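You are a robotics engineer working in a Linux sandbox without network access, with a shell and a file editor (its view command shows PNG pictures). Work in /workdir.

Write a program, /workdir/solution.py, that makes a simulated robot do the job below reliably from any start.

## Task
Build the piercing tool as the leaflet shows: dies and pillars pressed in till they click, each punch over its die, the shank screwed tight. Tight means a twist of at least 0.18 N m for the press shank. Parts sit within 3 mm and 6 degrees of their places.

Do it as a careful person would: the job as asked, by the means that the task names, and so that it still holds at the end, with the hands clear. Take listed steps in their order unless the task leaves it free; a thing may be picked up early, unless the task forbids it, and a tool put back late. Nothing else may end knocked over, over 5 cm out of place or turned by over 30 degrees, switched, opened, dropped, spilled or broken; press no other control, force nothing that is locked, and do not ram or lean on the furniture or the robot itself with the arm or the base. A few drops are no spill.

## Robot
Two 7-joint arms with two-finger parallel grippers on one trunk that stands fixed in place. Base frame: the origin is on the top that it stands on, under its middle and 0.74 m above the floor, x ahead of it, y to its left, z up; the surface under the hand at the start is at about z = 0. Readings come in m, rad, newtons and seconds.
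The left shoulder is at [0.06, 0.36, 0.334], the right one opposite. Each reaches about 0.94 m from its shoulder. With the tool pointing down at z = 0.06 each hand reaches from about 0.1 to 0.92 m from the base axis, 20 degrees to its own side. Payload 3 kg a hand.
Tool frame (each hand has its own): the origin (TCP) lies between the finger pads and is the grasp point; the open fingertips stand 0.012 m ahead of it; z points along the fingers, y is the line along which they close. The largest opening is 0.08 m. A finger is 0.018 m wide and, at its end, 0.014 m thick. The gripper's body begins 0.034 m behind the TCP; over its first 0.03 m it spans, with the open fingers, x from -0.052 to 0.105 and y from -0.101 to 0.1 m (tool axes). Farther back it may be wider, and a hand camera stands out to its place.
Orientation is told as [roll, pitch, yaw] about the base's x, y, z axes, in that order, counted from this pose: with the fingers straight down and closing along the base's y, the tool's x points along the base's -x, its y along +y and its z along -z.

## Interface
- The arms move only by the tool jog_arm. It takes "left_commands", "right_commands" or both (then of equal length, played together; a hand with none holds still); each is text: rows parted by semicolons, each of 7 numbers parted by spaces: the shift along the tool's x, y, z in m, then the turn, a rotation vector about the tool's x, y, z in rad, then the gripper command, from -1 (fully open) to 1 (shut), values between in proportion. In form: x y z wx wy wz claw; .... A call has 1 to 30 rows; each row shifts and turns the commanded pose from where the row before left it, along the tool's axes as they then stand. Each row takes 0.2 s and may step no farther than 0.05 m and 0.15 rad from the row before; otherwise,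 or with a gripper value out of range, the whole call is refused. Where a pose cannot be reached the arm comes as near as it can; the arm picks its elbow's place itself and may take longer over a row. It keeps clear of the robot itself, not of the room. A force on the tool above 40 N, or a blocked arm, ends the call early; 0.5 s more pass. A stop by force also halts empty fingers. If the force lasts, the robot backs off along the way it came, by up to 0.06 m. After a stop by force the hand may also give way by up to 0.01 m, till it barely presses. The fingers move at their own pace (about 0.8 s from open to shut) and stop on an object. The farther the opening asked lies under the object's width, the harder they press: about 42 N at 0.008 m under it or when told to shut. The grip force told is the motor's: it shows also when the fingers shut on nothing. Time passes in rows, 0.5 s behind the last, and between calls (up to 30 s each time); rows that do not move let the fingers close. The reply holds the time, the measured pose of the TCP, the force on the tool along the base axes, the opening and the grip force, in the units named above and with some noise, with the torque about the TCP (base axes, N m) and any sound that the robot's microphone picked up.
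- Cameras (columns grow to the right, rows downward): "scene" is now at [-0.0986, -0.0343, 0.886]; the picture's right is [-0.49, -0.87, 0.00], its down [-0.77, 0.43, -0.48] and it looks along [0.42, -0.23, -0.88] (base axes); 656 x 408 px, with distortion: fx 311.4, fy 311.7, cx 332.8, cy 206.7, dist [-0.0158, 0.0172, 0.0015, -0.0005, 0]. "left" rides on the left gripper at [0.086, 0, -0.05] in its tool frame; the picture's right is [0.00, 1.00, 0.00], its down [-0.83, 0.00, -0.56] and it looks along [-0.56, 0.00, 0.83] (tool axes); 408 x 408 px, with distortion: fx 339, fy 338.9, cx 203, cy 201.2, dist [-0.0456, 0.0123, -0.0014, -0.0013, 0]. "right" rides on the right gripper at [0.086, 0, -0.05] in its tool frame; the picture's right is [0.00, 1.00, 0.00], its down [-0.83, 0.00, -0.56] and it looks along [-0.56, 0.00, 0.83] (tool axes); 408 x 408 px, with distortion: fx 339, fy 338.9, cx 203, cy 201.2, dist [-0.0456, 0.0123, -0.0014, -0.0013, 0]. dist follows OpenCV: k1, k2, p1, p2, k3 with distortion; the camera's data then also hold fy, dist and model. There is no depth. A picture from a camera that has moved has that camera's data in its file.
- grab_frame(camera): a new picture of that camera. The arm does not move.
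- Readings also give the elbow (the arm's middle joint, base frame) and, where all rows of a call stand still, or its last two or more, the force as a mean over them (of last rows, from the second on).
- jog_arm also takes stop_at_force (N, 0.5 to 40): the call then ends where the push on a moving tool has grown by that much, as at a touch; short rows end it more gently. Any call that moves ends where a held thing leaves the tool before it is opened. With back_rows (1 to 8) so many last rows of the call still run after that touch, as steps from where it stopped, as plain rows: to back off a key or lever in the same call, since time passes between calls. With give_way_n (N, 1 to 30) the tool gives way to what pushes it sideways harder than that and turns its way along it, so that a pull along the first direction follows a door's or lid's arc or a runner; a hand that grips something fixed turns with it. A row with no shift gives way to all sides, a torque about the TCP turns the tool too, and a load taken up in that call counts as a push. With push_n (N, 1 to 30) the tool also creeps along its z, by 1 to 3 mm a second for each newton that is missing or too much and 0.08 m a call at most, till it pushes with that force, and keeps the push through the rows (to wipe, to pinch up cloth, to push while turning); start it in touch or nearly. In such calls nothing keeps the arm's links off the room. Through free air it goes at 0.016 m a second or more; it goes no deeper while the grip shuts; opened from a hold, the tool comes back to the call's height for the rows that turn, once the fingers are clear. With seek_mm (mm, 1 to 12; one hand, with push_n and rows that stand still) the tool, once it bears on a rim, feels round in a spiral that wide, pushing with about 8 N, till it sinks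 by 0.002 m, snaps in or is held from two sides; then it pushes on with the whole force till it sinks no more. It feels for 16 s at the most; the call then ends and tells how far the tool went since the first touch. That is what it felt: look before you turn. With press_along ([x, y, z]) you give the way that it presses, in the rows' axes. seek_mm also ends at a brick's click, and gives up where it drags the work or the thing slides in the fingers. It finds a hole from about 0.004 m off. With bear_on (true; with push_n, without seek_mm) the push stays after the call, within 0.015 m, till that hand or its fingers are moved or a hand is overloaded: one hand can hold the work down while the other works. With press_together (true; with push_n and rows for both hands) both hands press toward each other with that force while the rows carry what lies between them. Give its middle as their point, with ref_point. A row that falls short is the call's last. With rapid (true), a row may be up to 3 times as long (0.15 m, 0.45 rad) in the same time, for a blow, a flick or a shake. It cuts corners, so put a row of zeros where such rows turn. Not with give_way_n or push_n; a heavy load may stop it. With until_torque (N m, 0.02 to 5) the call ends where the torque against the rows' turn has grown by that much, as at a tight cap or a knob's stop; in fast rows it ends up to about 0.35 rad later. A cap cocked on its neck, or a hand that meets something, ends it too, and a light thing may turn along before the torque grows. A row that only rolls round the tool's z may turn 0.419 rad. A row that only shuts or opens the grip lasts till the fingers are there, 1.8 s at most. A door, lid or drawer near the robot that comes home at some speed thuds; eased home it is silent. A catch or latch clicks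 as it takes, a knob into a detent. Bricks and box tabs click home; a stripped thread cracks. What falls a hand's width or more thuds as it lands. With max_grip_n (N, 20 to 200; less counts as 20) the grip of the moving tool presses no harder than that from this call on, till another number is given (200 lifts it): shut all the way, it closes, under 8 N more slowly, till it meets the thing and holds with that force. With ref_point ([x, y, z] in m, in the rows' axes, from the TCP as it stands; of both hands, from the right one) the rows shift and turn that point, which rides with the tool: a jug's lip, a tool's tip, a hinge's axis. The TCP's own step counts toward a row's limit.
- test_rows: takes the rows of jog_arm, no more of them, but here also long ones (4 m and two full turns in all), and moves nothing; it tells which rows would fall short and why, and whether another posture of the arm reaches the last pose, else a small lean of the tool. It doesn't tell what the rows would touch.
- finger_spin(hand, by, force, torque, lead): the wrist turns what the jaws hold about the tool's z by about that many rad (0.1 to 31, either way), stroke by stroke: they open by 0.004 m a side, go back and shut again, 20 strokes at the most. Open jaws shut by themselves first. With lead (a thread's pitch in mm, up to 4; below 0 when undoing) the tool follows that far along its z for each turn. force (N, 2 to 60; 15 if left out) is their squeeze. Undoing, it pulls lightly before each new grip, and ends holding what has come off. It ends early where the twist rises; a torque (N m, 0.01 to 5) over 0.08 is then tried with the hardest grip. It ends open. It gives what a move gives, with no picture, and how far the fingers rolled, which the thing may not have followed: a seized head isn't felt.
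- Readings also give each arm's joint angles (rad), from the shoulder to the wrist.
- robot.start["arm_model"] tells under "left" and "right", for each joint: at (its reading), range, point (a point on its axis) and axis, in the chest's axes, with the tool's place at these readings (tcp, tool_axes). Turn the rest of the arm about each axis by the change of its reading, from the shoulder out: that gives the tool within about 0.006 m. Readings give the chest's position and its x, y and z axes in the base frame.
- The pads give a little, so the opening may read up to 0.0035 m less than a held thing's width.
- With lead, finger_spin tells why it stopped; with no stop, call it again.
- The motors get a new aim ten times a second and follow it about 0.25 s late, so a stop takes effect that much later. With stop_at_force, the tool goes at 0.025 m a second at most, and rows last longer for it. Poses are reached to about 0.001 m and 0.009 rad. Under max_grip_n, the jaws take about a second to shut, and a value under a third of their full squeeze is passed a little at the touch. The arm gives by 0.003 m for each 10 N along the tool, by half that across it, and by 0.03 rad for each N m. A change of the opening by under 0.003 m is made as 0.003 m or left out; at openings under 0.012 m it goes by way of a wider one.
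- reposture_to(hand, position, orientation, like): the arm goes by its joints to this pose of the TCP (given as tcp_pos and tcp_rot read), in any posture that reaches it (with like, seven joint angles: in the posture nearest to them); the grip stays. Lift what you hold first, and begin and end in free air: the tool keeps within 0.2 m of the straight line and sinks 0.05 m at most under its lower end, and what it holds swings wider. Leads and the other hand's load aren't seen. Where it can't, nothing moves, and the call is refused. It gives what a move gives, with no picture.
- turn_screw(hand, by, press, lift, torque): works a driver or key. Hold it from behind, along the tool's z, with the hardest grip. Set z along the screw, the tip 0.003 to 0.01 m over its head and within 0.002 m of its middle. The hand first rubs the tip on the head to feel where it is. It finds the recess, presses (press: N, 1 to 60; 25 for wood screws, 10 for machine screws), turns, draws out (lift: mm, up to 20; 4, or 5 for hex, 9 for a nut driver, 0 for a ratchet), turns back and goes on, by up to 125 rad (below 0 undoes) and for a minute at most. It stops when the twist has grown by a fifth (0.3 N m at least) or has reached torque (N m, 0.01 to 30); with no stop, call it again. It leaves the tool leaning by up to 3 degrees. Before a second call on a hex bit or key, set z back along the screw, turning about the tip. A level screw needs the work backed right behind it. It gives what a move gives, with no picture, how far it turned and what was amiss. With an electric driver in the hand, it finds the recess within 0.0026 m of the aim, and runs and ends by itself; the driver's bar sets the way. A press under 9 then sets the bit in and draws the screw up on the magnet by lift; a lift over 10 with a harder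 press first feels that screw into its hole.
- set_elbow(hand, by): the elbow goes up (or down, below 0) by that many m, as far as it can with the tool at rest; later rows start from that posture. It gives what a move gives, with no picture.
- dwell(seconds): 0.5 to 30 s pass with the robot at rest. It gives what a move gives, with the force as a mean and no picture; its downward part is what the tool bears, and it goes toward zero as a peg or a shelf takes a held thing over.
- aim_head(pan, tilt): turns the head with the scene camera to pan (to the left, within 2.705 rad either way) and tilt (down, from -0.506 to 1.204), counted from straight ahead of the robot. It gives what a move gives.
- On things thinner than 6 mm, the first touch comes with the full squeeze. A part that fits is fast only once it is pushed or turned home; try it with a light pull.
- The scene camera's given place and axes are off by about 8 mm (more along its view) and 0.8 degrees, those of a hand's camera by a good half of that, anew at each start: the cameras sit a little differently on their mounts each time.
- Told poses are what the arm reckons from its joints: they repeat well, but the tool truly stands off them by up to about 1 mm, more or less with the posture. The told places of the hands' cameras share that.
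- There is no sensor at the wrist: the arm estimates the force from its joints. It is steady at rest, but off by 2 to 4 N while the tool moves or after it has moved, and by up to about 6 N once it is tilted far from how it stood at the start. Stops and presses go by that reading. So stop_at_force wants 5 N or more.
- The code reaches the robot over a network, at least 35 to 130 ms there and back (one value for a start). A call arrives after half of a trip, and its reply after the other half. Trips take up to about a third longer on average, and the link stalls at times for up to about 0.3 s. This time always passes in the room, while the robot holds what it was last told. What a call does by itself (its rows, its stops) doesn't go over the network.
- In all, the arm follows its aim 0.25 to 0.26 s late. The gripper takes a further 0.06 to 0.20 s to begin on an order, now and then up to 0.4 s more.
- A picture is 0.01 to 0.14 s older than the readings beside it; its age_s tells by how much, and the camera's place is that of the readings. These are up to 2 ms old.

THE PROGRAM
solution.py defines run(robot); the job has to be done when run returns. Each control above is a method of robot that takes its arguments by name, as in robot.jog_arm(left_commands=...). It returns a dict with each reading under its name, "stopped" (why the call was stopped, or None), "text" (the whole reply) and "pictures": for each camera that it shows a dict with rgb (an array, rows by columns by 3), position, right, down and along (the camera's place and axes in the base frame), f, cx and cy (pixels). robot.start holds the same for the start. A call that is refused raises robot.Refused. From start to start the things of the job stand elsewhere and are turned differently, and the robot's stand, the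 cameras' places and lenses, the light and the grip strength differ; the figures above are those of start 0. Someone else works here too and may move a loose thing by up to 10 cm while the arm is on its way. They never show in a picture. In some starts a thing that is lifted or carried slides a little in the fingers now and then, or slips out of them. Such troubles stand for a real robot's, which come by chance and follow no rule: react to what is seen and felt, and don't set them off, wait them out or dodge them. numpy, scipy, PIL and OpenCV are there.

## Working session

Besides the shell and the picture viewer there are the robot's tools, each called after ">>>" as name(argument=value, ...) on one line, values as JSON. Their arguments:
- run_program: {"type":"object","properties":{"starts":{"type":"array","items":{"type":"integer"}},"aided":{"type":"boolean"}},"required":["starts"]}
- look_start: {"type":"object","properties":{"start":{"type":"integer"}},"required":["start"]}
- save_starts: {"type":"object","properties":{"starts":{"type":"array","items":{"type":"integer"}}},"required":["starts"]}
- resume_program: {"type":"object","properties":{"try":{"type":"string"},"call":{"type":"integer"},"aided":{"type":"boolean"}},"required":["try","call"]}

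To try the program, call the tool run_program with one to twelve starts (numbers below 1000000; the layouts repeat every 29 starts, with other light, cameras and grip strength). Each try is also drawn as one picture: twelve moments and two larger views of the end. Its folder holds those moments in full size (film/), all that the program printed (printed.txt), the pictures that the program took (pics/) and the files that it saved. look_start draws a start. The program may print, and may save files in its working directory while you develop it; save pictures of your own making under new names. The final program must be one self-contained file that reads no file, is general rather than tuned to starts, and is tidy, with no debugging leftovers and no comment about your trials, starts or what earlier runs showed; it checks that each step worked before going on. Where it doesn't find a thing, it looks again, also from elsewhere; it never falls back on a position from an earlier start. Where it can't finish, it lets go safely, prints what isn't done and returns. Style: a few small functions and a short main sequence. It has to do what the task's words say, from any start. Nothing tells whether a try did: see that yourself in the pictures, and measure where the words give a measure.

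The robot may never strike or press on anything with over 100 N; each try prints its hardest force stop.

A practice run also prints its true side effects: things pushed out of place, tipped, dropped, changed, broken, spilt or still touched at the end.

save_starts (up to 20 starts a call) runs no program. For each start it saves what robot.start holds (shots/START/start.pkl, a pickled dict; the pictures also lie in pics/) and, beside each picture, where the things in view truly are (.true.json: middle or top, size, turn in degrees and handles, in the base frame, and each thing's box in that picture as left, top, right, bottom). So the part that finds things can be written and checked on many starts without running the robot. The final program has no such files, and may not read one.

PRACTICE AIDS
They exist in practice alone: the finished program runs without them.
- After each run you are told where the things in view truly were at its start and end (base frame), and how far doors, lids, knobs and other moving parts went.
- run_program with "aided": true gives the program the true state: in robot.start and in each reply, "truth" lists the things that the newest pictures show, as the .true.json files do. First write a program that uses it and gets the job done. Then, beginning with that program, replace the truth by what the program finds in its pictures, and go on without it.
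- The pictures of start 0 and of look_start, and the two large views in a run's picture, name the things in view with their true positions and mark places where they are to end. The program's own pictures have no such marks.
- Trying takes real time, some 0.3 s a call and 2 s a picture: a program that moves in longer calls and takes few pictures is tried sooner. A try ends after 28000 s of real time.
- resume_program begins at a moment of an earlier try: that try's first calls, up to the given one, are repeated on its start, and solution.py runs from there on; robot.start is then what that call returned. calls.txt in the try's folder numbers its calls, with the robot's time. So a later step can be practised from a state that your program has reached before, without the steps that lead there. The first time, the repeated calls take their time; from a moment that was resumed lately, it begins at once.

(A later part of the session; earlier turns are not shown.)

```bash
cd /workdir && ls && wc -l src/*.py dev/*.py
```

```text
dev
pics
runs
shots
solution.py
src
start0
tmp
   193 src/10_shapes.py
   216 src/20_vision.py
    88 src/25_finding.py
   151 src/30_arm.py
   110 src/40_rig.py
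    66 src/50_planning.py
    94 src/60_looking.py
   140 src/70_handling.py
    73 src/80_job.py
    28 dev/base0.py
    69 dev/cal0.py
    36 dev/exp_move.py
   126 dev/exp_phys.py
    25 dev/exp_survey.py
     9 dev/fake.py
    28 dev/kin0.py
  1131 dev/lib.py
    10 dev/mont.py
    26 dev/plan_all.py
    39 dev/tools.py
    50 dev/trace.py
  2708 total
```

```bash
cd /workdir && cat src/00*.py src/10_shapes.py src/20_vision.py 2>/dev/null
```

```text
"""Builds the piercing tool in the leaflet's order, finding every part with the hand cameras.

Lengths are in metres, but for the shape tables (mm). A pose is a 4 x 4 matrix in the base frame.
"""
from contextlib import suppress
from dataclasses import dataclass
from functools import cache, cached_property, partial
from itertools import product

import cv2
import numpy as np
from scipy.sparse.csgraph import dijkstra
from scipy.spatial.distance import cdist
from scipy.spatial.transform import Rotation

MM = 0.001
UP = np.array([0.0, 0.0, 1.0])


class Trouble(Exception):
    """A step did not work."""


# ---------------------------------------------------------------- poses

def rot_z(angle):
    c, s, o = np.cos(angle), np.sin(angle), np.zeros(np.shape(angle))
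    return np.stack([c, -s, o, s, c, o, o, o, o + 1], -1).reshape(o.shape + (3, 3))


def rot_y(angle):
    c, s, o = np.cos(angle), np.sin(angle), np.zeros(np.shape(angle))
    return np.stack([c, o, s, o, o + 1, o, -s, o, c], -1).reshape(o.shape + (3, 3))


def pose_of(place=(0, 0, 0), axes=np.eye(3)):
    pose = np.eye(4)
    pose[:3, :3], pose[:3, 3] = axes, place
    return pose


def nudge(six):
    """The pose of a shift and a rotation vector."""
    return pose_of(six[:3], Rotation.from_rotvec(six[3:]).as_matrix())


def raised(pose, height):
    return pose_of(UP * height) @ pose


def apply(pose, points):
    return np.asarray(points) @ pose[:3, :3].T + pose[:3, 3]


def unit(vectors):
    return vectors / (np.linalg.norm(vectors, axis=-1, keepdims=True) + 1e-12)


inv, norm = np.linalg.inv, np.linalg.norm


# ---------------------------------------------------------------- shapes

def block(length, width, foot, top, corner=5, x=0, bevel=0.7):
    return np.array([x, length / 2, width / 2, corner, bevel, foot, top]) * MM


def rod(diameter, foot, top, bevel=0.7, x=0):
    return block(diameter, diameter, foot, top, diameter / 2, x, bevel)


@dataclass
class Shape:
    """Upright blocks and rods. The first has the colour, and the holes (x, diameter), which go through or not."""
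    colour: str
    solids: list
    holes: tuple = ()
    through: bool = True

    @property
    def height(self):
        return max(solid[6] for solid in self.solids)

    @property
    def width(self):
        return 2 * self.solids[0][2]

    @property
    def round(self):
        return self.solids[0][1] == self.solids[0][3]


SHAPES = {
    "shoe": Shape("grey", [block(150, 84, 0, 20)], ((-52, 16.6), (-16, 24.6), (16, 18.6), (52, 16.6)), False),
    "holder": Shape("green", [block(208, 56, 0, 24)], ((-78, 18), (-26, 18), (26, 16), (78, 10)), False),
    "stripper": Shape("grey", [block(134, 40, 0, 10)], ((-52, 17.4), (-16, 15.4), (16, 9.6), (52, 17.4))),
    "punch plate": Shape("orange", [block(138, 50, 0, 16), rod(8, 16, 36)], ((-52, 17), (-16, 14.7), (16, 8.7), (52, 17))),
    "large die": Shape("grey", [rod(24, 0, 19)], ((0, 14.2),)),
    "small die": Shape("grey", [rod(18, 0, 19)], ((0, 8.2),)),
    "pillar": Shape("grey", [rod(16, 0, 89.7), rod(11, 94, 94, 0)]),
    "collar": Shape("gold", [rod(26, 0, 12)], ((0, 16.7),)),
    "spring": Shape("blue", [rod(26, 0, 28, 0)], ((0, 16.7),)),
    "large punch": Shape("gold", [rod(20, 52, 62), rod(14, 0, 52, 0)]),
    "small punch": Shape("gold", [rod(16, 52, 62), rod(8, 0, 52, 0)]),
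    "shank": Shape("grey", [rod(50, 0, 6), rod(25, 5, 36, 1.5)]),
    "leaflet": Shape("grey", [block(420, 297, -4, 0)]),
    "far side": Shape("grey", [block(1200, 1200, 0, 270)]),
    "arm base": Shape("grey", [rod(140, 0, 140), block(130, 130, 0, 100, 30, -60), block(150, 190, 0, 30, 30, -80)]),
    "mast foot": Shape("grey", [rod(100, 0, 100), block(180, 50, 85, 125, 10, -12)]),
    "mast": Shape("grey", [block(50, 40, 0, 900)]),
}


@dataclass(eq=False)
class Thing:
    kind: str
    pose: np.ndarray

    @property
    def shape(self):
        return SHAPES[self.kind]

    @property
    def place(self):
        return self.pose[:3, 3]

    @property
    def middle(self):
        return apply(self.pose, UP * self.shape.height / 2)

    def distance(self, points, hollow=False):
        """Signed distance of points from the thing's surface, with its holes open if hollow."""
        x, y, z = np.moveaxis(apply(inv(self.pose), points), -1, 0)
        nearest = np.inf
        for centre, half_x, half_y, corner, bevel, foot, top in self.shape.solids:
            flat = corner_distance(abs(x - centre) - half_x + corner, abs(y) - half_y + corner) - corner
            for hole_x, diameter in self.shape.holes if hollow else ():
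                flat = np.maximum(flat, diameter / 2 * MM - np.hypot(x - hole_x * MM, y))
            tall = np.maximum(foot - z, z - top)
            nearest = np.minimum(nearest, np.maximum(corner_distance(flat, tall), (flat + tall + bevel) / np.sqrt(2)))
        return nearest


def corner_distance(a, b):
    return np.hypot(np.maximum(a, 0), np.maximum(b, 0)) + np.minimum(np.maximum(a, b), 0)


def rim(solid, z, inset=0):
    """Points round a solid at one height, and the rim's direction at each."""
    centre, (half_x, half_y, corner) = solid[0], solid[1:4] - inset
    if half_x == corner:
        turn = rot_z(np.arange(36) * np.pi / 18)
        return turn[:, :, 0] * corner + [centre, 0, z], turn[:, :, 1]
    xs, ys = np.linspace(-1, 1, 24) * (half_x - corner), np.linspace(-1, 1, 12) * (half_y - corner)
    points = [(x, s * half_y, z) for x in xs for s in (1, -1)] + [(s * half_x, y, z) for y in ys for s in (1, -1)]
    return np.array(points) + [centre, 0, 0], np.repeat(np.eye(3)[:2], [48, 24], axis=0)


@cache
def rims(kind):
    """Points, directions and roles of a kind's edges: 0 is sharp, 1 borders a bevel, 2 is a bevel's middle."""
    shape, found = SHAPES[kind], []
    walls = [(solid, 1, (1, -1)) for solid in shape.solids]
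    walls += [(np.r_[rod(size, 0, 0, x=x)[:4], shape.solids[0][4:]], -1, (1, -1)[:1 + shape.through])
              for x, size in shape.holes]
    for solid, inward, ends in walls:
        bevel = solid[4]
        for end, (share, role) in product(ends, ((0, 1), (1, 1), (0.5, 2)) if bevel else ((0, 0),)):
            points, directions = rim(solid, solid[5 + (end > 0)] - end * bevel * share, inward * bevel * (1 - share))
            found.append(np.c_[points, directions, np.full(len(points), role)])
    return np.vstack(found)


def edges(thing, eye, others=()):
    """Points, directions (in the thing's frame) and trustworthiness of the edges that can be seen from eye."""
    local_eye, found = apply(inv(thing.pose), eye), [rims(thing.kind)]
    for centre, radius, _, corner, _, foot, top in thing.shape.solids:
        x, y = local_eye[0] - centre, local_eye[1]
        if radius == corner and np.hypot(x, y) > 1.5 * radius:
            for side, z in product((1, -1), np.arange(foot + 2 * MM, top - MM, 2 * MM)):
                across = np.arctan2(y, x) + side * np.arccos(radius / np.hypot(x, y))
                found.append([centre + radius * np.cos(across), radius * np.sin(across), z, *UP, 0])
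    found = np.vstack(found)
    world = apply(thing.pose, found[:, :3])
    toward = unit(eye - world)
    sight = world[:, None] + toward[:, None] * np.geomspace(0.5 * MM, 0.2, 34)[:, None]
    near = [each for each in others if each is not thing and each.distance(sight[::8, ::4]).min() < 0.04]
    seen = np.all([each.distance(sight, hollow=True).min(1) > -0.02 * MM for each in (thing, *near)], axis=0)
    skyline = thing.distance(world - 0.5 * MM * toward, hollow=True) > -0.02 * MM
    found = found[seen & (skyline | (found[:, 6] != 1))]
    return found[:, :3], found[:, 3:6], np.where(found[:, 6] == 2, 0.15, 1)


# ---------------------------------------------------------------- pictures and edge fitting

class View:
    """A hand camera's picture, with the tool's pose at that moment."""

    def __init__(self, picture, arm):
        self.mount, self.tool, self.opening = arm.mount, arm.pose, arm.opening
        axes = camera_axes(picture)
        self.told = pose_of(arm.pose[:3, 3] - axes @ inv(arm.camera)[:3, 3], axes)
        self.lens = np.array([[picture["f"], 0, picture["cx"]],
                              [0, picture.get("fy", picture["f"]), picture["cy"]], [0, 0, 1]])
        self.dist = np.array(picture.get("dist", np.zeros(5)), float)
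        self.image = cv2.GaussianBlur(np.asarray(picture["rgb"], np.float32), (0, 0), 0.7)

    @property
    def pose(self):
        return self.told @ nudge(self.mount)

    @property
    def eye(self):
        return self.pose[:3, 3]

    @property
    def free(self):
        """1 where the fingers do not hide the picture."""
        mask = np.ones(self.image.shape[:2], np.float32)
        finger = np.array([(x, y + self.opening / 2, z) for x in (-0.01, 0.01)
                           for y, z in ((0.001, 0.013), (0.017, 0.013), (0.03, -0.03), (0.001, -0.03))])
        for side in (1, -1):
            corners = self.project(apply(self.tool, finger * [1, side, 1])).round().astype(np.int32)
            cv2.fillConvexPoly(mask, cv2.convexHull(corners), 0)
        return mask

    def project(self, points):
        x, y, z = np.moveaxis(apply(inv(self.pose), points), -1, 0)
        x, y = (np.clip(v / np.maximum(z, MM), -2, 2) for v in (x, y))
        (k1, k2, p1, p2, k3), r = self.dist, x * x + y * y
        gain = 1 + r * (k1 + r * (k2 + r * k3))
        bent = np.stack([x * gain + 2 * p1 * x * y + p2 * (r + 2 * x * x),
                         y * gain + 2 * p2 * x * y + p1 * (r + 2 * y * y)], -1)
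        return bent * np.diag(self.lens)[:2] + self.lens[:2, 2]

    def ground(self, pixels, z):
        """Where the pixels' rays meet the level z."""
        flat = cv2.undistortPoints(np.array(pixels, float).reshape(-1, 1, 2), self.lens, self.dist)[:, 0]
        rays = np.c_[flat, np.ones(len(flat))] @ self.pose[:3, :3].T
        return self.eye + rays * (z - self.eye[2]) / np.minimum(rays[:, 2:], -0.01)

    def at(self, mask, points):
        """A mask's values at the points; 0 outside the picture and behind the fingers."""
        return sample(mask * self.free, self.project(points), cv2.BORDER_CONSTANT)

    @cached_property
    def colours(self):
        """A mask for each colour, judged against the wood's tint so that the light does not matter."""
        red, light, blue = np.moveaxis(np.log(cv2.GaussianBlur(self.image, (0, 0), 0.7) + 4), -1, 0)
        red, blue = red - light, blue - light
        woody = (abs(red - 0.22) < 0.22) & (abs(blue + 0.38) < 0.24)
        red, light, blue = (each - np.median(each[woody] if woody.any() else each) for each in (red, light, blue))
        grey = (abs(blue - 0.34) < 0.21) & (red > -0.4)
        return {"gold": (blue < -0.25) & (red < 0.3), "orange": red > 0.35, "green": (red < -0.35) & (blue < 0.2),
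                "blue": blue > 0.55, "grey": grey, "white": grey & (light > 0), "wood": np.hypot(red, blue) < 0.12}


def camera_axes(picture):
    return Rotation.from_matrix(np.c_[picture["right"], picture["down"], picture["along"]]).as_matrix()


def sample(image, pixels, border=cv2.BORDER_REPLICATE):
    grid = pixels.astype(np.float32).reshape(len(pixels), -1, 2)
    values = cv2.remap(image, grid, None, cv2.INTER_LINEAR, borderMode=border)
    return values.reshape(pixels.shape[:-1] + image.shape[2:])


def shown_edges(view, thing, others):
    """The edge points (in the thing's frame) that the view shows, their normals in the picture and their trust."""
    if abs(view.project(thing.middle) - view.lens[:2, 2]).max() < 2 * view.lens[0, 2]:
        points, directions, trust = edges(thing, view.eye, others)
        if len(points):
            shown = view.at(1, apply(thing.pose, points)) > 0.99
            ends = view.project(apply(thing.pose, [points[shown], (points + 0.1 * MM * directions)[shown]]))
            return points[shown], unit(ends[1] - ends[0])[:, ::-1] * [1, -1], trust[shown]
    return np.zeros((0, 3)), np.zeros((0, 2)), np.zeros(0)


def match_edges(view, thing, reach, others):
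    """Seeks each edge of the thing up to reach pixels to its sides.

    Returns the edge points, the pixels found, the edges' normals, contrast and trust; None if few show.
    """
    points, normals, trust = shown_edges(view, thing, others)
    if len(points) < 8:
        return None
    pixels, along = view.project(apply(thing.pose, points)), normals[:, ::-1] * [1, -1]
    steps = np.arange(-reach - 1, reach + 1.01, 0.25)
    line = pixels[:, None] + steps[:, None] * normals[:, None]
    profile = np.mean([sample(view.image, line + k * along[:, None]) for k in (-1, 0, 1)], axis=0)
    slope, steps = norm(profile[:, 6:] - profile[:, :-6], axis=-1), steps[4:-4]
    before, here, after = slope[:, :-2], slope[:, 1:-1], slope[:, 2:]
    peaks = here * ((here >= before) & (here > after))
    best = np.arange(len(points)), np.argmax(peaks * np.exp(-(steps / reach) ** 2), axis=1)
    fraction = (after[best] - before[best]) / np.maximum(2 * (2 * here[best] - before[best] - after[best]), 1e-3)
    offsets = steps[best[1]] + 0.25 * np.clip(fraction, -1, 1)
    return points, pixels + offsets[:, None] * normals, normals, np.minimum(peaks[best] / 25, 1) ** 2, trust


def misfit(view, points, match):
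    """How many pixels the points lie beside the edges found for them."""
    return ((view.project(points) - match[1]) * match[2]).sum(-1)


def support(views, thing, others=()):
    """The share of the thing's edges that the views bear out; 0 if none shows it."""
    borne = shown = 0
    for view in views:
        if match := match_edges(view, thing, 3, others):
            errors = misfit(view, apply(thing.pose, match[0]), match)
            borne, shown = borne + match[4] @ (match[3] * np.exp(-(errors / 1.4) ** 2)), shown + match[4].sum()
    return borne / max(shown, 8)


class Body:
    """Things that move as one. play is how far they may well be off, along and about the frame's axes."""

    def __init__(self, things, play=None, frame=None):
        self.things, self.frame = things, things[0].pose if frame is None else frame
        self.play = np.array([0.006, 0.006, 0, 0, 0, 0.05 * (not things[0].shape.round)] if play is None else play)
        self.within, self.shift = [inv(self.frame) @ thing.pose for thing in things], np.zeros(6)

    def move(self, shift):
        self.shift[:] = shift
        for thing, within in zip(self.things, self.within):
            thing.pose = self.frame @ nudge(shift) @ within


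def evolve(tries, score, jitters):
    """The best of many tries, bred on over a few ever finer rounds."""
    dice = np.random.default_rng(0)
    for number, jitter in enumerate([*jitters, 0]):
        best = tries[np.argsort(-score(tries, number))[:40]]
        tries = np.vstack([best, np.repeat(best, 15, axis=0) + dice.normal(0, 1, (600, best.shape[1])) * jitter])
    return tries[0]


def seek(view, body, others=()):
    """Moves the body, within its play, to where the view shows most of its edges."""
    def score(tries, number):
        moved = points @ Rotation.from_rotvec(-tries[:, 3:]).as_matrix() + tries[:, None, :3]
        pixels, across = view.project(apply(body.frame, moved)), normals * (4, 3, 2, 1)[number]
        contrast = norm(sample(view.image, pixels + across) - sample(view.image, pixels - across), axis=-1)
        return np.tanh(contrast / 30) @ trust / trust.sum() - 0.004 * ((tries / (body.play + 1e-9)) ** 2).sum(1)

    shown = [shown_edges(view, thing, others) for thing in body.things]
    points = np.vstack([apply(within, each[0]) for within, each in zip(body.within, shown)])
    normals, trust = (np.concatenate([each[k] for each in shown]) for k in (1, 2))
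    if len(points) >= 8:
        tries = np.random.default_rng(0).normal(0, 1, (2000, 6)) * np.linspace(0, 1.6, 2000)[:, None] * body.play
        body.move(evolve(tries, score, np.outer([0.2, 0.1, 0.04], body.play)))


def leverage(frame, points, slopes):
    """How shifts along and turns about a frame's axes change the misfits."""
    return np.c_[slopes @ frame[:3, :3], np.cross(points - frame[:3, 3], slopes) @ frame[:3, :3]]


def improve(matches, bodies, mounts, scale):
    """One robust least-squares step on the bodies and the cameras' mounts. Misfits over scale pixels count little."""
    play = np.array([body.play for body in bodies] + [[0.005] * 3 + [0.008] * 3] * len(mounts))
    values = np.array([body.shift for body in bodies] + list(mounts))
    stiffness, pull = np.eye(play.size), (values / (play + 1e-9)).ravel()
    for i, view, thing, match in matches:
        points = apply(thing.pose, match[0])
        errors = misfit(view, points + 1e-5 * np.eye(4)[:, None, :3], match)
        slopes, levers = (errors[:3] - errors[3]).T / 1e-5, np.zeros((len(points), *play.shape))
        levers[:, i] = leverage(bodies[i].frame, points, slopes)
        for j in (j for j, mount in enumerate(mounts) if mount is view.mount):
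            levers[:, len(bodies) + j] = -leverage(view.pose, points, slopes)
        levers = (levers * play).reshape(len(points), -1)
        weighed = levers.T * match[3] * match[4] / (1 + (errors[3] / scale) ** 2)
        stiffness, pull = stiffness + weighed @ levers, pull + weighed @ errors[3]
    values -= np.linalg.solve(stiffness, pull).reshape(play.shape) * play
    for body, shift in zip(bodies, values):
        body.move(shift)
    for mount, shift in zip(mounts, values[len(bodies):]):
        mount[:] = shift


def align(views, bodies, others=(), reaches=(5, 3, 2), mounts=()):
    """Moves the bodies, and mends the cameras' mounts, till the edges lie on those in the views."""
    for reach in reaches:
        matches = [(i, view, thing, match) for i, body in enumerate(bodies) for thing in body.things for view in views
                   if (match := match_edges(view, thing, reach, others))]
        for _ in range(3):
            improve(matches, bodies, mounts, reach / 3)


def spot(view, body, others=()):
    """Finds a body near where it is thought to be, and tells how well its first thing shows there."""
    seek(view, body, others)
    align([view], [body], others, (3, 2))
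    return support([view], body.things[0], others)


def calibrate(views, things, others):
    """Finds how the cameras truly sit on the hands, from things that several views show."""
    mounts, matches = list({id(view.mount): view.mount for view in views}.values()), []
    for view, (i, thing) in product(views, enumerate(things)):
        twin, rest = Thing(thing.kind, thing.pose), [each for each in others if each is not thing]
        if spot(view, Body([twin], [0.01, 0.01, 0.004, 0, 0, 0.03]), rest) > 0.4:
            matches.append((i, view, thing, match_edges(view, twin, 2, rest)))
    bodies = [Body([thing]) for thing in things]
    for scale in (30, 15, 8, 4, 2):
        improve(matches, bodies, mounts, scale)
    align(views, bodies, others, (4, 2), mounts)
```

```bash
cd /workdir && cat src/25_finding.py src/30_arm.py src/40_rig.py
```

```text
# ---------------------------------------------------------------- finding things

def find_leaflet(views):
    """The sheet that leans back from the robot, and the ground behind it, where other people's things lie."""
    def score(tries, _):
        points = sheet @ rot_z(-tries[:, 2]) + tries[:, None] * [1, 1, 0]
        return sum(view.at(view.colours["white"] - 3.0 * view.colours["wood"], points).sum(1) for view in views)

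    lean = nudge([0, 0, 0.133, 1.06, 0, 0])
    sheet = apply(lean, np.mgrid[-0.2:0.201:0.05, -0.14:0.141:0.056, :1].reshape(3, -1).T)
    tries = np.random.default_rng(0).uniform([0.2, -0.5, -2.8], [0.9, 0.5, -0.35], (5000, 3))
    x, y, heading = evolve(tries, score, np.outer([0.03, 0.02, 0.01, 0.005, 0.002], [1, 1, 4]))
    foot = pose_of((x, y, 0), rot_z(heading))
    return [Thing("leaflet", foot @ lean), Thing("far side", foot @ pose_of((0, 0.69, 0)))]


def blobs(view, colour):
    """The convex outlines of a colour's patches."""
    mask = (view.colours[colour] * view.free).astype(np.uint8)
    mask = cv2.morphologyEx(mask, cv2.MORPH_CLOSE, np.ones((3, 3)))
    outlines = cv2.findContours(mask, cv2.RETR_EXTERNAL, cv2.CHAIN_APPROX_SIMPLE)[0]
    return [cv2.convexHull(each).astype(np.float32) for each in outlines if cv2.contourArea(each) > 20]


def outline(view, thing):
    """The convex outline of the thing's coloured solid."""
    solid = thing.shape.solids[0]
    points = apply(thing.pose, np.vstack([rim(solid, z)[0] for z in solid[5:]]))
    return cv2.convexHull(view.project(points).astype(np.float32))


def overlap(a, b):
    shared = cv2.intersectConvexConvex(a, b)[0]
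    return shared / (cv2.contourArea(a) + cv2.contourArea(b) - shared)


def guesses(view, kind):
    """Ways for a thing of this kind to stand so that it explains a patch of its colour."""
    shape = SHAPES[kind]
    height = shape.solids[0][5:].mean()
    for blob in blobs(view, shape.colour):
        centre, sides, angle = cv2.minAreaRect(view.ground(blob, height)[:, :2].astype(np.float32))
        heading = np.radians(angle + 90 * (sides[1] > sides[0]))
        for turn in [0] if shape.round else [heading, heading + np.pi]:
            thing = Thing(kind, pose_of((*centre, 0), rot_z(turn)))
            if overlap(outline(view, thing), blob) > 0.45:
                yield thing


def likeness(views, thing, others):
    """How well the thing's edges and its colour show in the views, from 0 to 1."""
    hits = shown = 0
    for view in views:
        solid = np.zeros_like(view.free)
        cv2.fillConvexPoly(solid, outline(view, thing).round().astype(np.int32), 1)
        hits += (solid * view.free * view.colours[thing.shape.colour]).sum()
        shown += (solid * view.free).sum()
    return support(views, thing, others) * min(hits / (shown + 1) / 0.6, 1)


def find(views, kinds, known):
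    """All things of these kinds that the views show besides the known ones, the surest first."""
    found = []
    for view in views:
        for thing in (thing for kind in kinds for thing in guesses(view, kind) if apart(view, thing, known)):
            align([view], [Body([thing])], known, (8, 4, 2))
            if likeness([view], thing, known) > 0.25 and not any(alike(thing, each[1]) for each in found):
                align(views, [Body([thing])], known, (6, 3))
                found.append((likeness(views, thing, known), thing, view))
    chosen = []
    for score, thing, view in sorted(found, key=lambda each: -each[0]):
        if score > 0.2 and apart(view, thing, chosen):
            chosen.append(thing)
            thing.score = score
    return chosen


def apart(view, thing, others):
    """Whether the thing stands clear of the others, and its patch in the view is none of theirs."""
    patch = outline(view, thing)
    return all(each.distance(thing.middle) > 0.004 and
               (each.shape.colour != thing.shape.colour or overlap(outline(view, each), patch) < 0.3) for each in others)


def alike(a, b):
    return a.kind == b.kind and norm(a.place - b.place) < 0.006 and a.pose[:3, 0] @ b.pose[:3, 0] > 0.9


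# ---------------------------------------------------------------- arms

DOWN = np.diag([-1.0, 1.0, -1.0])
UPPER_ARM, FOREARM, WRIST = np.array([[0.0825, 0, 0.316], [-0.0825, 0, 0.384], [-0.088, 0, 0.207]])
LINK_BALLS = [np.array(balls) * MM for balls in (  # x, y, z, radius; from the shoulder out
    [(0, -75, 0, 60), (0, -30, 0, 60), (0, -30, -60, 58), (0, 0, -120, 58), (0, 0, -170, 58)],
    [(0, 30, 0, 60), (0, 75, 0, 60), (0, 30, 60, 58), (0, 0, 120, 58), (0, 0, 170, 58)],
    [(0, 0, 216, 58), (20, 10, 260, 55), (80, 60, 316, 55), (80, 20, 316, 55)],
    [(0, -20, 0, 55), (0, -60, 0, 55), (-80, 0, 60, 55), (-80, 0, 100, 58)],
    [(0, 0, -220, 58), (0, 45, -170, 50), (0, 80, -100, 35), (0, 75, 0, 55), (0, 40, 0, 55)],
    [(0, 0, 0, 50), (-88, 0, -35, 50), (-88, 0, 10, 50)],
    [(0, 0, -135, 46), (0, 65, -122, 24), (0, -65, -122, 24), (94, 0, -64, 21), (60, 0, -78, 12)]
    + [(0, y, -54, 20) for y in range(-82, 83, 20)] + [(0, y, -82, 29) for y in range(-75, 76, 30)]
    + [(-39, y, z, 15) for y in (-6, 6) for z in (-58, -73)])]


def finger_balls(opening):
    profile = [(3, 7, 5, 7), (-3, 7, 5, 7), (3, 7, -4, 7), (-3, 7, -4, 7), (0, 13, -16, 11), (0, 18, -29, 11)]
    return np.array([(x, s * (y + opening / 2 / MM), z, r) for x, y, z, r in profile for s in (1, -1)]) * MM


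def placed(balls, place, axes):
    """Balls given in some frames, told in the base frame."""
    centres = balls[:, :3] @ np.swapaxes(axes, -1, -2) + place[..., None, :]
    return np.concatenate([centres, np.broadcast_to(balls[:, 3:], centres.shape[:-1] + (1,))], -1)


def gap_to_things(balls, things):
    gaps = [(thing.distance(balls[..., :3]) - balls[..., 3]).min(-1) for thing in things]
    return np.min(gaps + [np.ones(balls.shape[:-2])], axis=0)


def gap_between(a, b):
    offset = a[..., :, None, :3] - b[..., None, :, :3]
    return (np.sqrt(np.einsum("...i,...i", offset, offset)) - a[..., :, None, 3] - b[..., None, :, 3]).min((-1, -2))


class Arm:
    """One arm's geometry and its readings."""

    def __init__(self, name, start):
        model = start["arm_model"][name]
        self.name, self.claw, self.mount = name, -1.0, np.zeros(6)
        self.shoulder = np.add(start["chest position"], model["point"][0])
        self.limits = np.array(model["range"])
        self.signs = np.where(np.arange(7) % 2, 1, np.sign(model["axis"][0][2]))
        self.read(start)
        picture = start["pictures"][name]
        self.camera = inv(self.pose) @ pose_of(picture["position"], camera_axes(picture))
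        self.aim = self.pose  # the commanded pose, which the rows of a move start from
        self.load = None  # the thing in the fingers, with its pose in the tool's frame

    def read(self, reply):
        axes = Rotation.from_euler("xyz", reply[f"{self.name}_tcp_rot"]).as_matrix() @ DOWN
        self.pose = pose_of(reply[f"{self.name}_tcp_pos"], axes)
        self.joints = np.array(reply[f"{self.name}_joint angles"])
        self.force = np.array(reply[f"{self.name}_force"])
        self.opening = reply[f"{self.name}_gripper_width"]

    def links(self, joints):
        """Place and axes of each link; the last is the tool's frame."""
        angles, axes = np.asarray(joints) * self.signs, [np.eye(3)]
        for i in range(7):
            axes.append(axes[-1] @ (rot_y if i % 2 else rot_z)(angles[..., i]))
        elbow = self.shoulder + axes[3] @ UPPER_ARM
        wrist = elbow + axes[4] @ FOREARM
        return list(zip([self.shoulder] * 3 + [elbow, wrist, wrist, wrist + axes[6] @ WRIST], axes[1:]))

    def balls(self, joints):
        return [placed(balls, *link) for balls, link in zip(LINK_BALLS, self.links(joints))]

    def tip_balls(self):
        """The fingers and what they hold, in the tool's frame."""
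        points = apply(self.load.pose, rims(self.load.kind)[::11, :3]) if self.load else np.zeros((0, 3))
        return np.vstack([finger_balls(self.opening), np.c_[points, np.zeros(len(points))]])

    def postures(self, pose):
        """Joint angles for a tool pose, four for each step of the last joint; NaN where there are none."""
        q7 = np.arange(*self.limits[6], 0.06) * self.signs[6]
        axes6 = pose[:3, :3] @ rot_z(-q7)
        reach = pose[:3, 3] - axes6 @ WRIST - self.shoulder
        straight = np.arctan2(*UPPER_ARM[::2]) - np.arctan2(*FOREARM[::2])
        cosine = ((reach ** 2).sum(1) - norm(UPPER_ARM) ** 2 - norm(FOREARM) ** 2) / 2 / norm(UPPER_ARM) / norm(FOREARM)
        found = []
        with np.errstate(invalid="ignore"):
            q4 = straight + np.arccos(cosine)
            in4, in6 = rot_y(-q4) @ UPPER_ARM + FOREARM, np.einsum("nji,nj->ni", axes6, reach)
            swing = np.arccos(in4[:, 2] / np.hypot(in6[:, 0], in6[:, 2]))
        for flip in (1, -1):
            q6 = (flip * swing - np.arctan2(in6[:, 0], in6[:, 2]) + 2) % (2 * np.pi) - 2
            in5 = np.einsum("nij,nj->ni", rot_y(q6), in6) * in4[:, :1]
            q5 = np.arctan2(-in5[:, 1], in5[:, 0])
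            axes3 = axes6 @ rot_y(-q6) @ rot_z(-q5) @ rot_y(-q4)
            for s in (1, -1):
                found.append(np.c_[np.arctan2(s * axes3[:, 1, 2], s * axes3[:, 0, 2]),
                                   s * np.arccos(np.clip(axes3[:, 2, 2], -1, 1)),
                                   np.arctan2(s * axes3[:, 2, 1], -s * axes3[:, 2, 0]), q4, q5, q6, q7])
        return np.vstack(found) * self.signs

    def slack(self, joints):
        """How far the nearest joint is from its end, or the elbow from straight."""
        ends = np.minimum(joints - self.limits[:, 0], self.limits[:, 1] - joints).min(-1)
        return np.minimum(ends, joints[..., 3] - 0.55)

    def room(self, joints, things, other_balls):
        """The least distance of the arm from the things, from the other arm and from itself."""
        balls = self.balls(joints)
        outer = np.concatenate(balls[2:], -2)
        apart = cdist(outer[..., :3].reshape(-1, 3), other_balls[:, :3]) - other_balls[:, 3]
        apart = (apart.min(1).reshape(outer.shape[:-1]) - outer[..., 3]).min(-1)
        itself = gap_between(np.concatenate([balls[4][..., 3:, :], *balls[5:]], -2), np.concatenate(balls[:2], -2))
        return np.min([gap_to_things(outer, things), apart, itself + 0.02], axis=0)

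    def parked(self, away_from):
        """A raised posture that turns the arm's back on a place."""
        x, y = (self.shoulder - away_from)[:2]
        side = np.sign(self.shoulder[1])
        heading = side * np.clip(np.arctan2(side * y, x) % (2 * np.pi), 1.0, 2.7) if y * side > -abs(x) else side * 1.6
        return np.array([heading, -0.1, 0, 1.7, 0, np.pi - 1.6, 0]) * self.signs


def find_path(start, goal, room, limits):
    """Joint waypoints between which room() is ample, but for near the ends; None if there is no way."""
    def spare(joints):
        return room(joints) - np.minimum(0.035, (at_ends + 0.04 * cdist(joints, nodes[:2])).min(1))

    dice, nodes = np.random.default_rng(0), np.array([start, goal])
    at_ends = room(nodes) - 0.006
    for spread in (0, 0.15, 0.3, 0.5, 0.8, 1.2):
        extra = start + dice.uniform(-0.2, 1.2, (200, 1)) * (goal - start) + dice.normal(0, spread, (200, 7))
        extra = np.clip(extra, limits[:, 0] + 0.03, limits[:, 1] - 0.03)
        nodes = np.vstack([nodes, extra[spare(extra) > 0.01][:50 * bool(spread)]])
        cost, checked = cdist(nodes, nodes) + 0.3, set()
        for _ in range(60):
            before, route = dijkstra(cost, indices=1, return_predecessors=True)[1], [0]
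            while route[-1] != 1 and before[route[-1]] >= 0:
                route.append(before[route[-1]])
            if route[-1] != 1:
                break
            legs = set(zip(route, route[1:])) - checked
            for a, b in legs:
                steps = int(abs(nodes[a] - nodes[b]).max() / 0.03) + 2
                if spare(np.linspace(nodes[a], nodes[b], steps)).min() < 0:
                    cost[a, b] = cost[b, a] = np.inf
                else:
                    checked.add((a, b))
            if legs <= checked:
                return nodes[route]
    return None


# ---------------------------------------------------------------- moving the robot

TRAVEL_FLOOR = 0.10  # nothing but the leaflet and the growing tool stands higher


class Rig:
    """The robot, the fixed frame round it, and the loose things on the top, of which some are built in."""

    def __init__(self, robot):
        self.robot, self.reply = robot, robot.start
        self.arms = [Arm(name, robot.start) for name in ("left", "right")]
        self.frame = [Thing("mast foot", np.eye(4)), Thing("mast", pose_of((-0.007, 0, 0.11), rot_y(-0.2)))]
        self.frame += [Thing("arm base", pose_of(arm.shoulder * [1, 1, 0])) for arm in self.arms]
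        self.things, self.built, self.floor = [], [], 0.27

    def other(self, arm):
        return self.arms[arm is self.arms[0]]

    def around(self, *left_out):
        return [thing for thing in self.frame + self.things if thing not in left_out]

    def call(self, control, **arguments):
        """Calls a control, takes in the readings, and tells why it was stopped."""
        try:
            self.reply = getattr(self.robot, control)(**arguments)
        except self.robot.Refused as refusal:
            raise Trouble(f"{control} was refused: {refusal}") from None
        for arm in self.arms:
            arm.read(self.reply)
        return self.reply["stopped"]

    def jog(self, arm, rows, **options):
        text = ";".join(" ".join(f"{value:.5f}" for value in (*row, arm.claw)) for row in rows)
        return self.call("jog_arm", **{f"{arm.name}_commands": text}, **options)

    def grip(self, arm, opening):
        if (claw := max(1 - opening / 0.04, -1)) != arm.claw:
            arm.claw = claw
            self.jog(arm, [np.zeros(6)])

    def slide(self, arm, pose, step=0.02, **options):
        """Moves the tool straight to a pose; tells whether it got there."""
        change = inv(arm.aim) @ pose
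        turn = Rotation.from_matrix(change[:3, :3]).as_rotvec()
        count = int(max(norm(change[:3, 3]) / step, norm(turn) / 0.08)) + 1
        rows = [(*Rotation.from_rotvec(-turn * i / count).apply(change[:3, 3] / count), *turn / count)
                for i in range(count)]
        stopped = any(self.jog(arm, rows[first:first + 30], **options) for first in range(0, count, 30))
        miss = arm.pose[:3, 3] - pose[:3, 3]
        arm.aim = arm.pose if stopped or norm(miss) > 0.004 else pose_of(0.25 * miss) @ pose
        return not stopped and norm(miss) < 0.004

    def lift(self, arm, height):
        self.slide(arm, raised(arm.aim, max(height - arm.aim[2, 3], 0)), 0.012)

    def travel(self, arm, goal):
        """Goes to a posture by a way above all loose things, with the other arm parked."""
        def room(joints):
            tip, balls = placed(arm.tip_balls(), *arm.links(joints)[-1]), arm.balls(joints)
            hand, whole = np.concatenate([tip, balls[6]], -2), np.concatenate([tip, *balls[2:]], -2)
            return np.min([arm.room(joints, self.frame, other), gap_to_things(hand, self.around()),
                           (whole[..., 2] - whole[..., 3]).min(-1) - self.floor], axis=0)

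        other = np.vstack(self.other(arm).balls(self.other(arm).joints))
        path = find_path(arm.joints, goal, room, arm.limits)
        if path is None:
            raise Trouble(f"there is no way for the {arm.name} arm")
        for a, b in zip(path, path[1:]):
            for joints in np.linspace(a, b, int((abs(b - a) / [1, 1, 1, 1, 1.5, 1.5, 3]).max()) + 2)[1:]:
                place, axes = arm.links(joints)[-1]
                stopped = self.call("reposture_to", hand=arm.name, position=place.tolist(), like=joints.tolist(),
                                    orientation=Rotation.from_matrix(axes @ DOWN).as_euler("xyz").tolist())
                arm.aim = arm.pose if stopped else pose_of(place, axes)
                if stopped:
                    raise Trouble(f"the {arm.name} arm was stopped: {stopped}")

    def park(self, arm, away_from):
        goal = arm.parked(away_from)
        if abs(goal - arm.joints).max() > 0.3:
            self.travel(arm, goal)

    def go(self, arm, posture):
        """Takes the other arm out of the way, then travels."""
        self.park(self.other(arm), arm.links(posture)[-1][0])
        self.travel(arm, posture)

    def stance(self, arm, poses):
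        """The cost and the posture, at the first of the tool poses, of best passing through them all."""
        joints = np.array([arm.postures(pose) for pose in poses])
        with np.errstate(invalid="ignore"):
            slack = arm.slack(joints).min(0)
            usable = (slack > 0.03) & (abs(np.diff(joints, axis=0)).max((0, 2), initial=0) < 1.2)
        if not usable.any():
            return np.inf, None
        joints, slack, other = joints[:, usable], slack[usable], self.other(arm)
        room = arm.room(joints, self.frame, np.vstack(other.balls(other.parked(poses[0][:3, 3])))).min(0)
        cost = 2 * lack(slack, 0.03, 0.4) + 5 * lack(room, 0.008, 0.07) + 0.1 * (joints[0][:, [2, 4]] ** 2).sum(1)
        cost += 0.08 * norm(joints[0] - arm.joints, axis=1)
        return cost.min(), joints[0, cost.argmin()]

    def look(self, arm):
        self.call("dwell", seconds=0.5)
        return View(self.robot.grab_frame(camera=arm.name)["pictures"][arm.name], arm)


def lack(value, least, ample):
    """0 for an ample value, rising to 1 at the least that will do, and endless below it."""
    return np.where(value < least, np.inf, np.maximum((ample - value) / (ample - least), 0) ** 2)
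```

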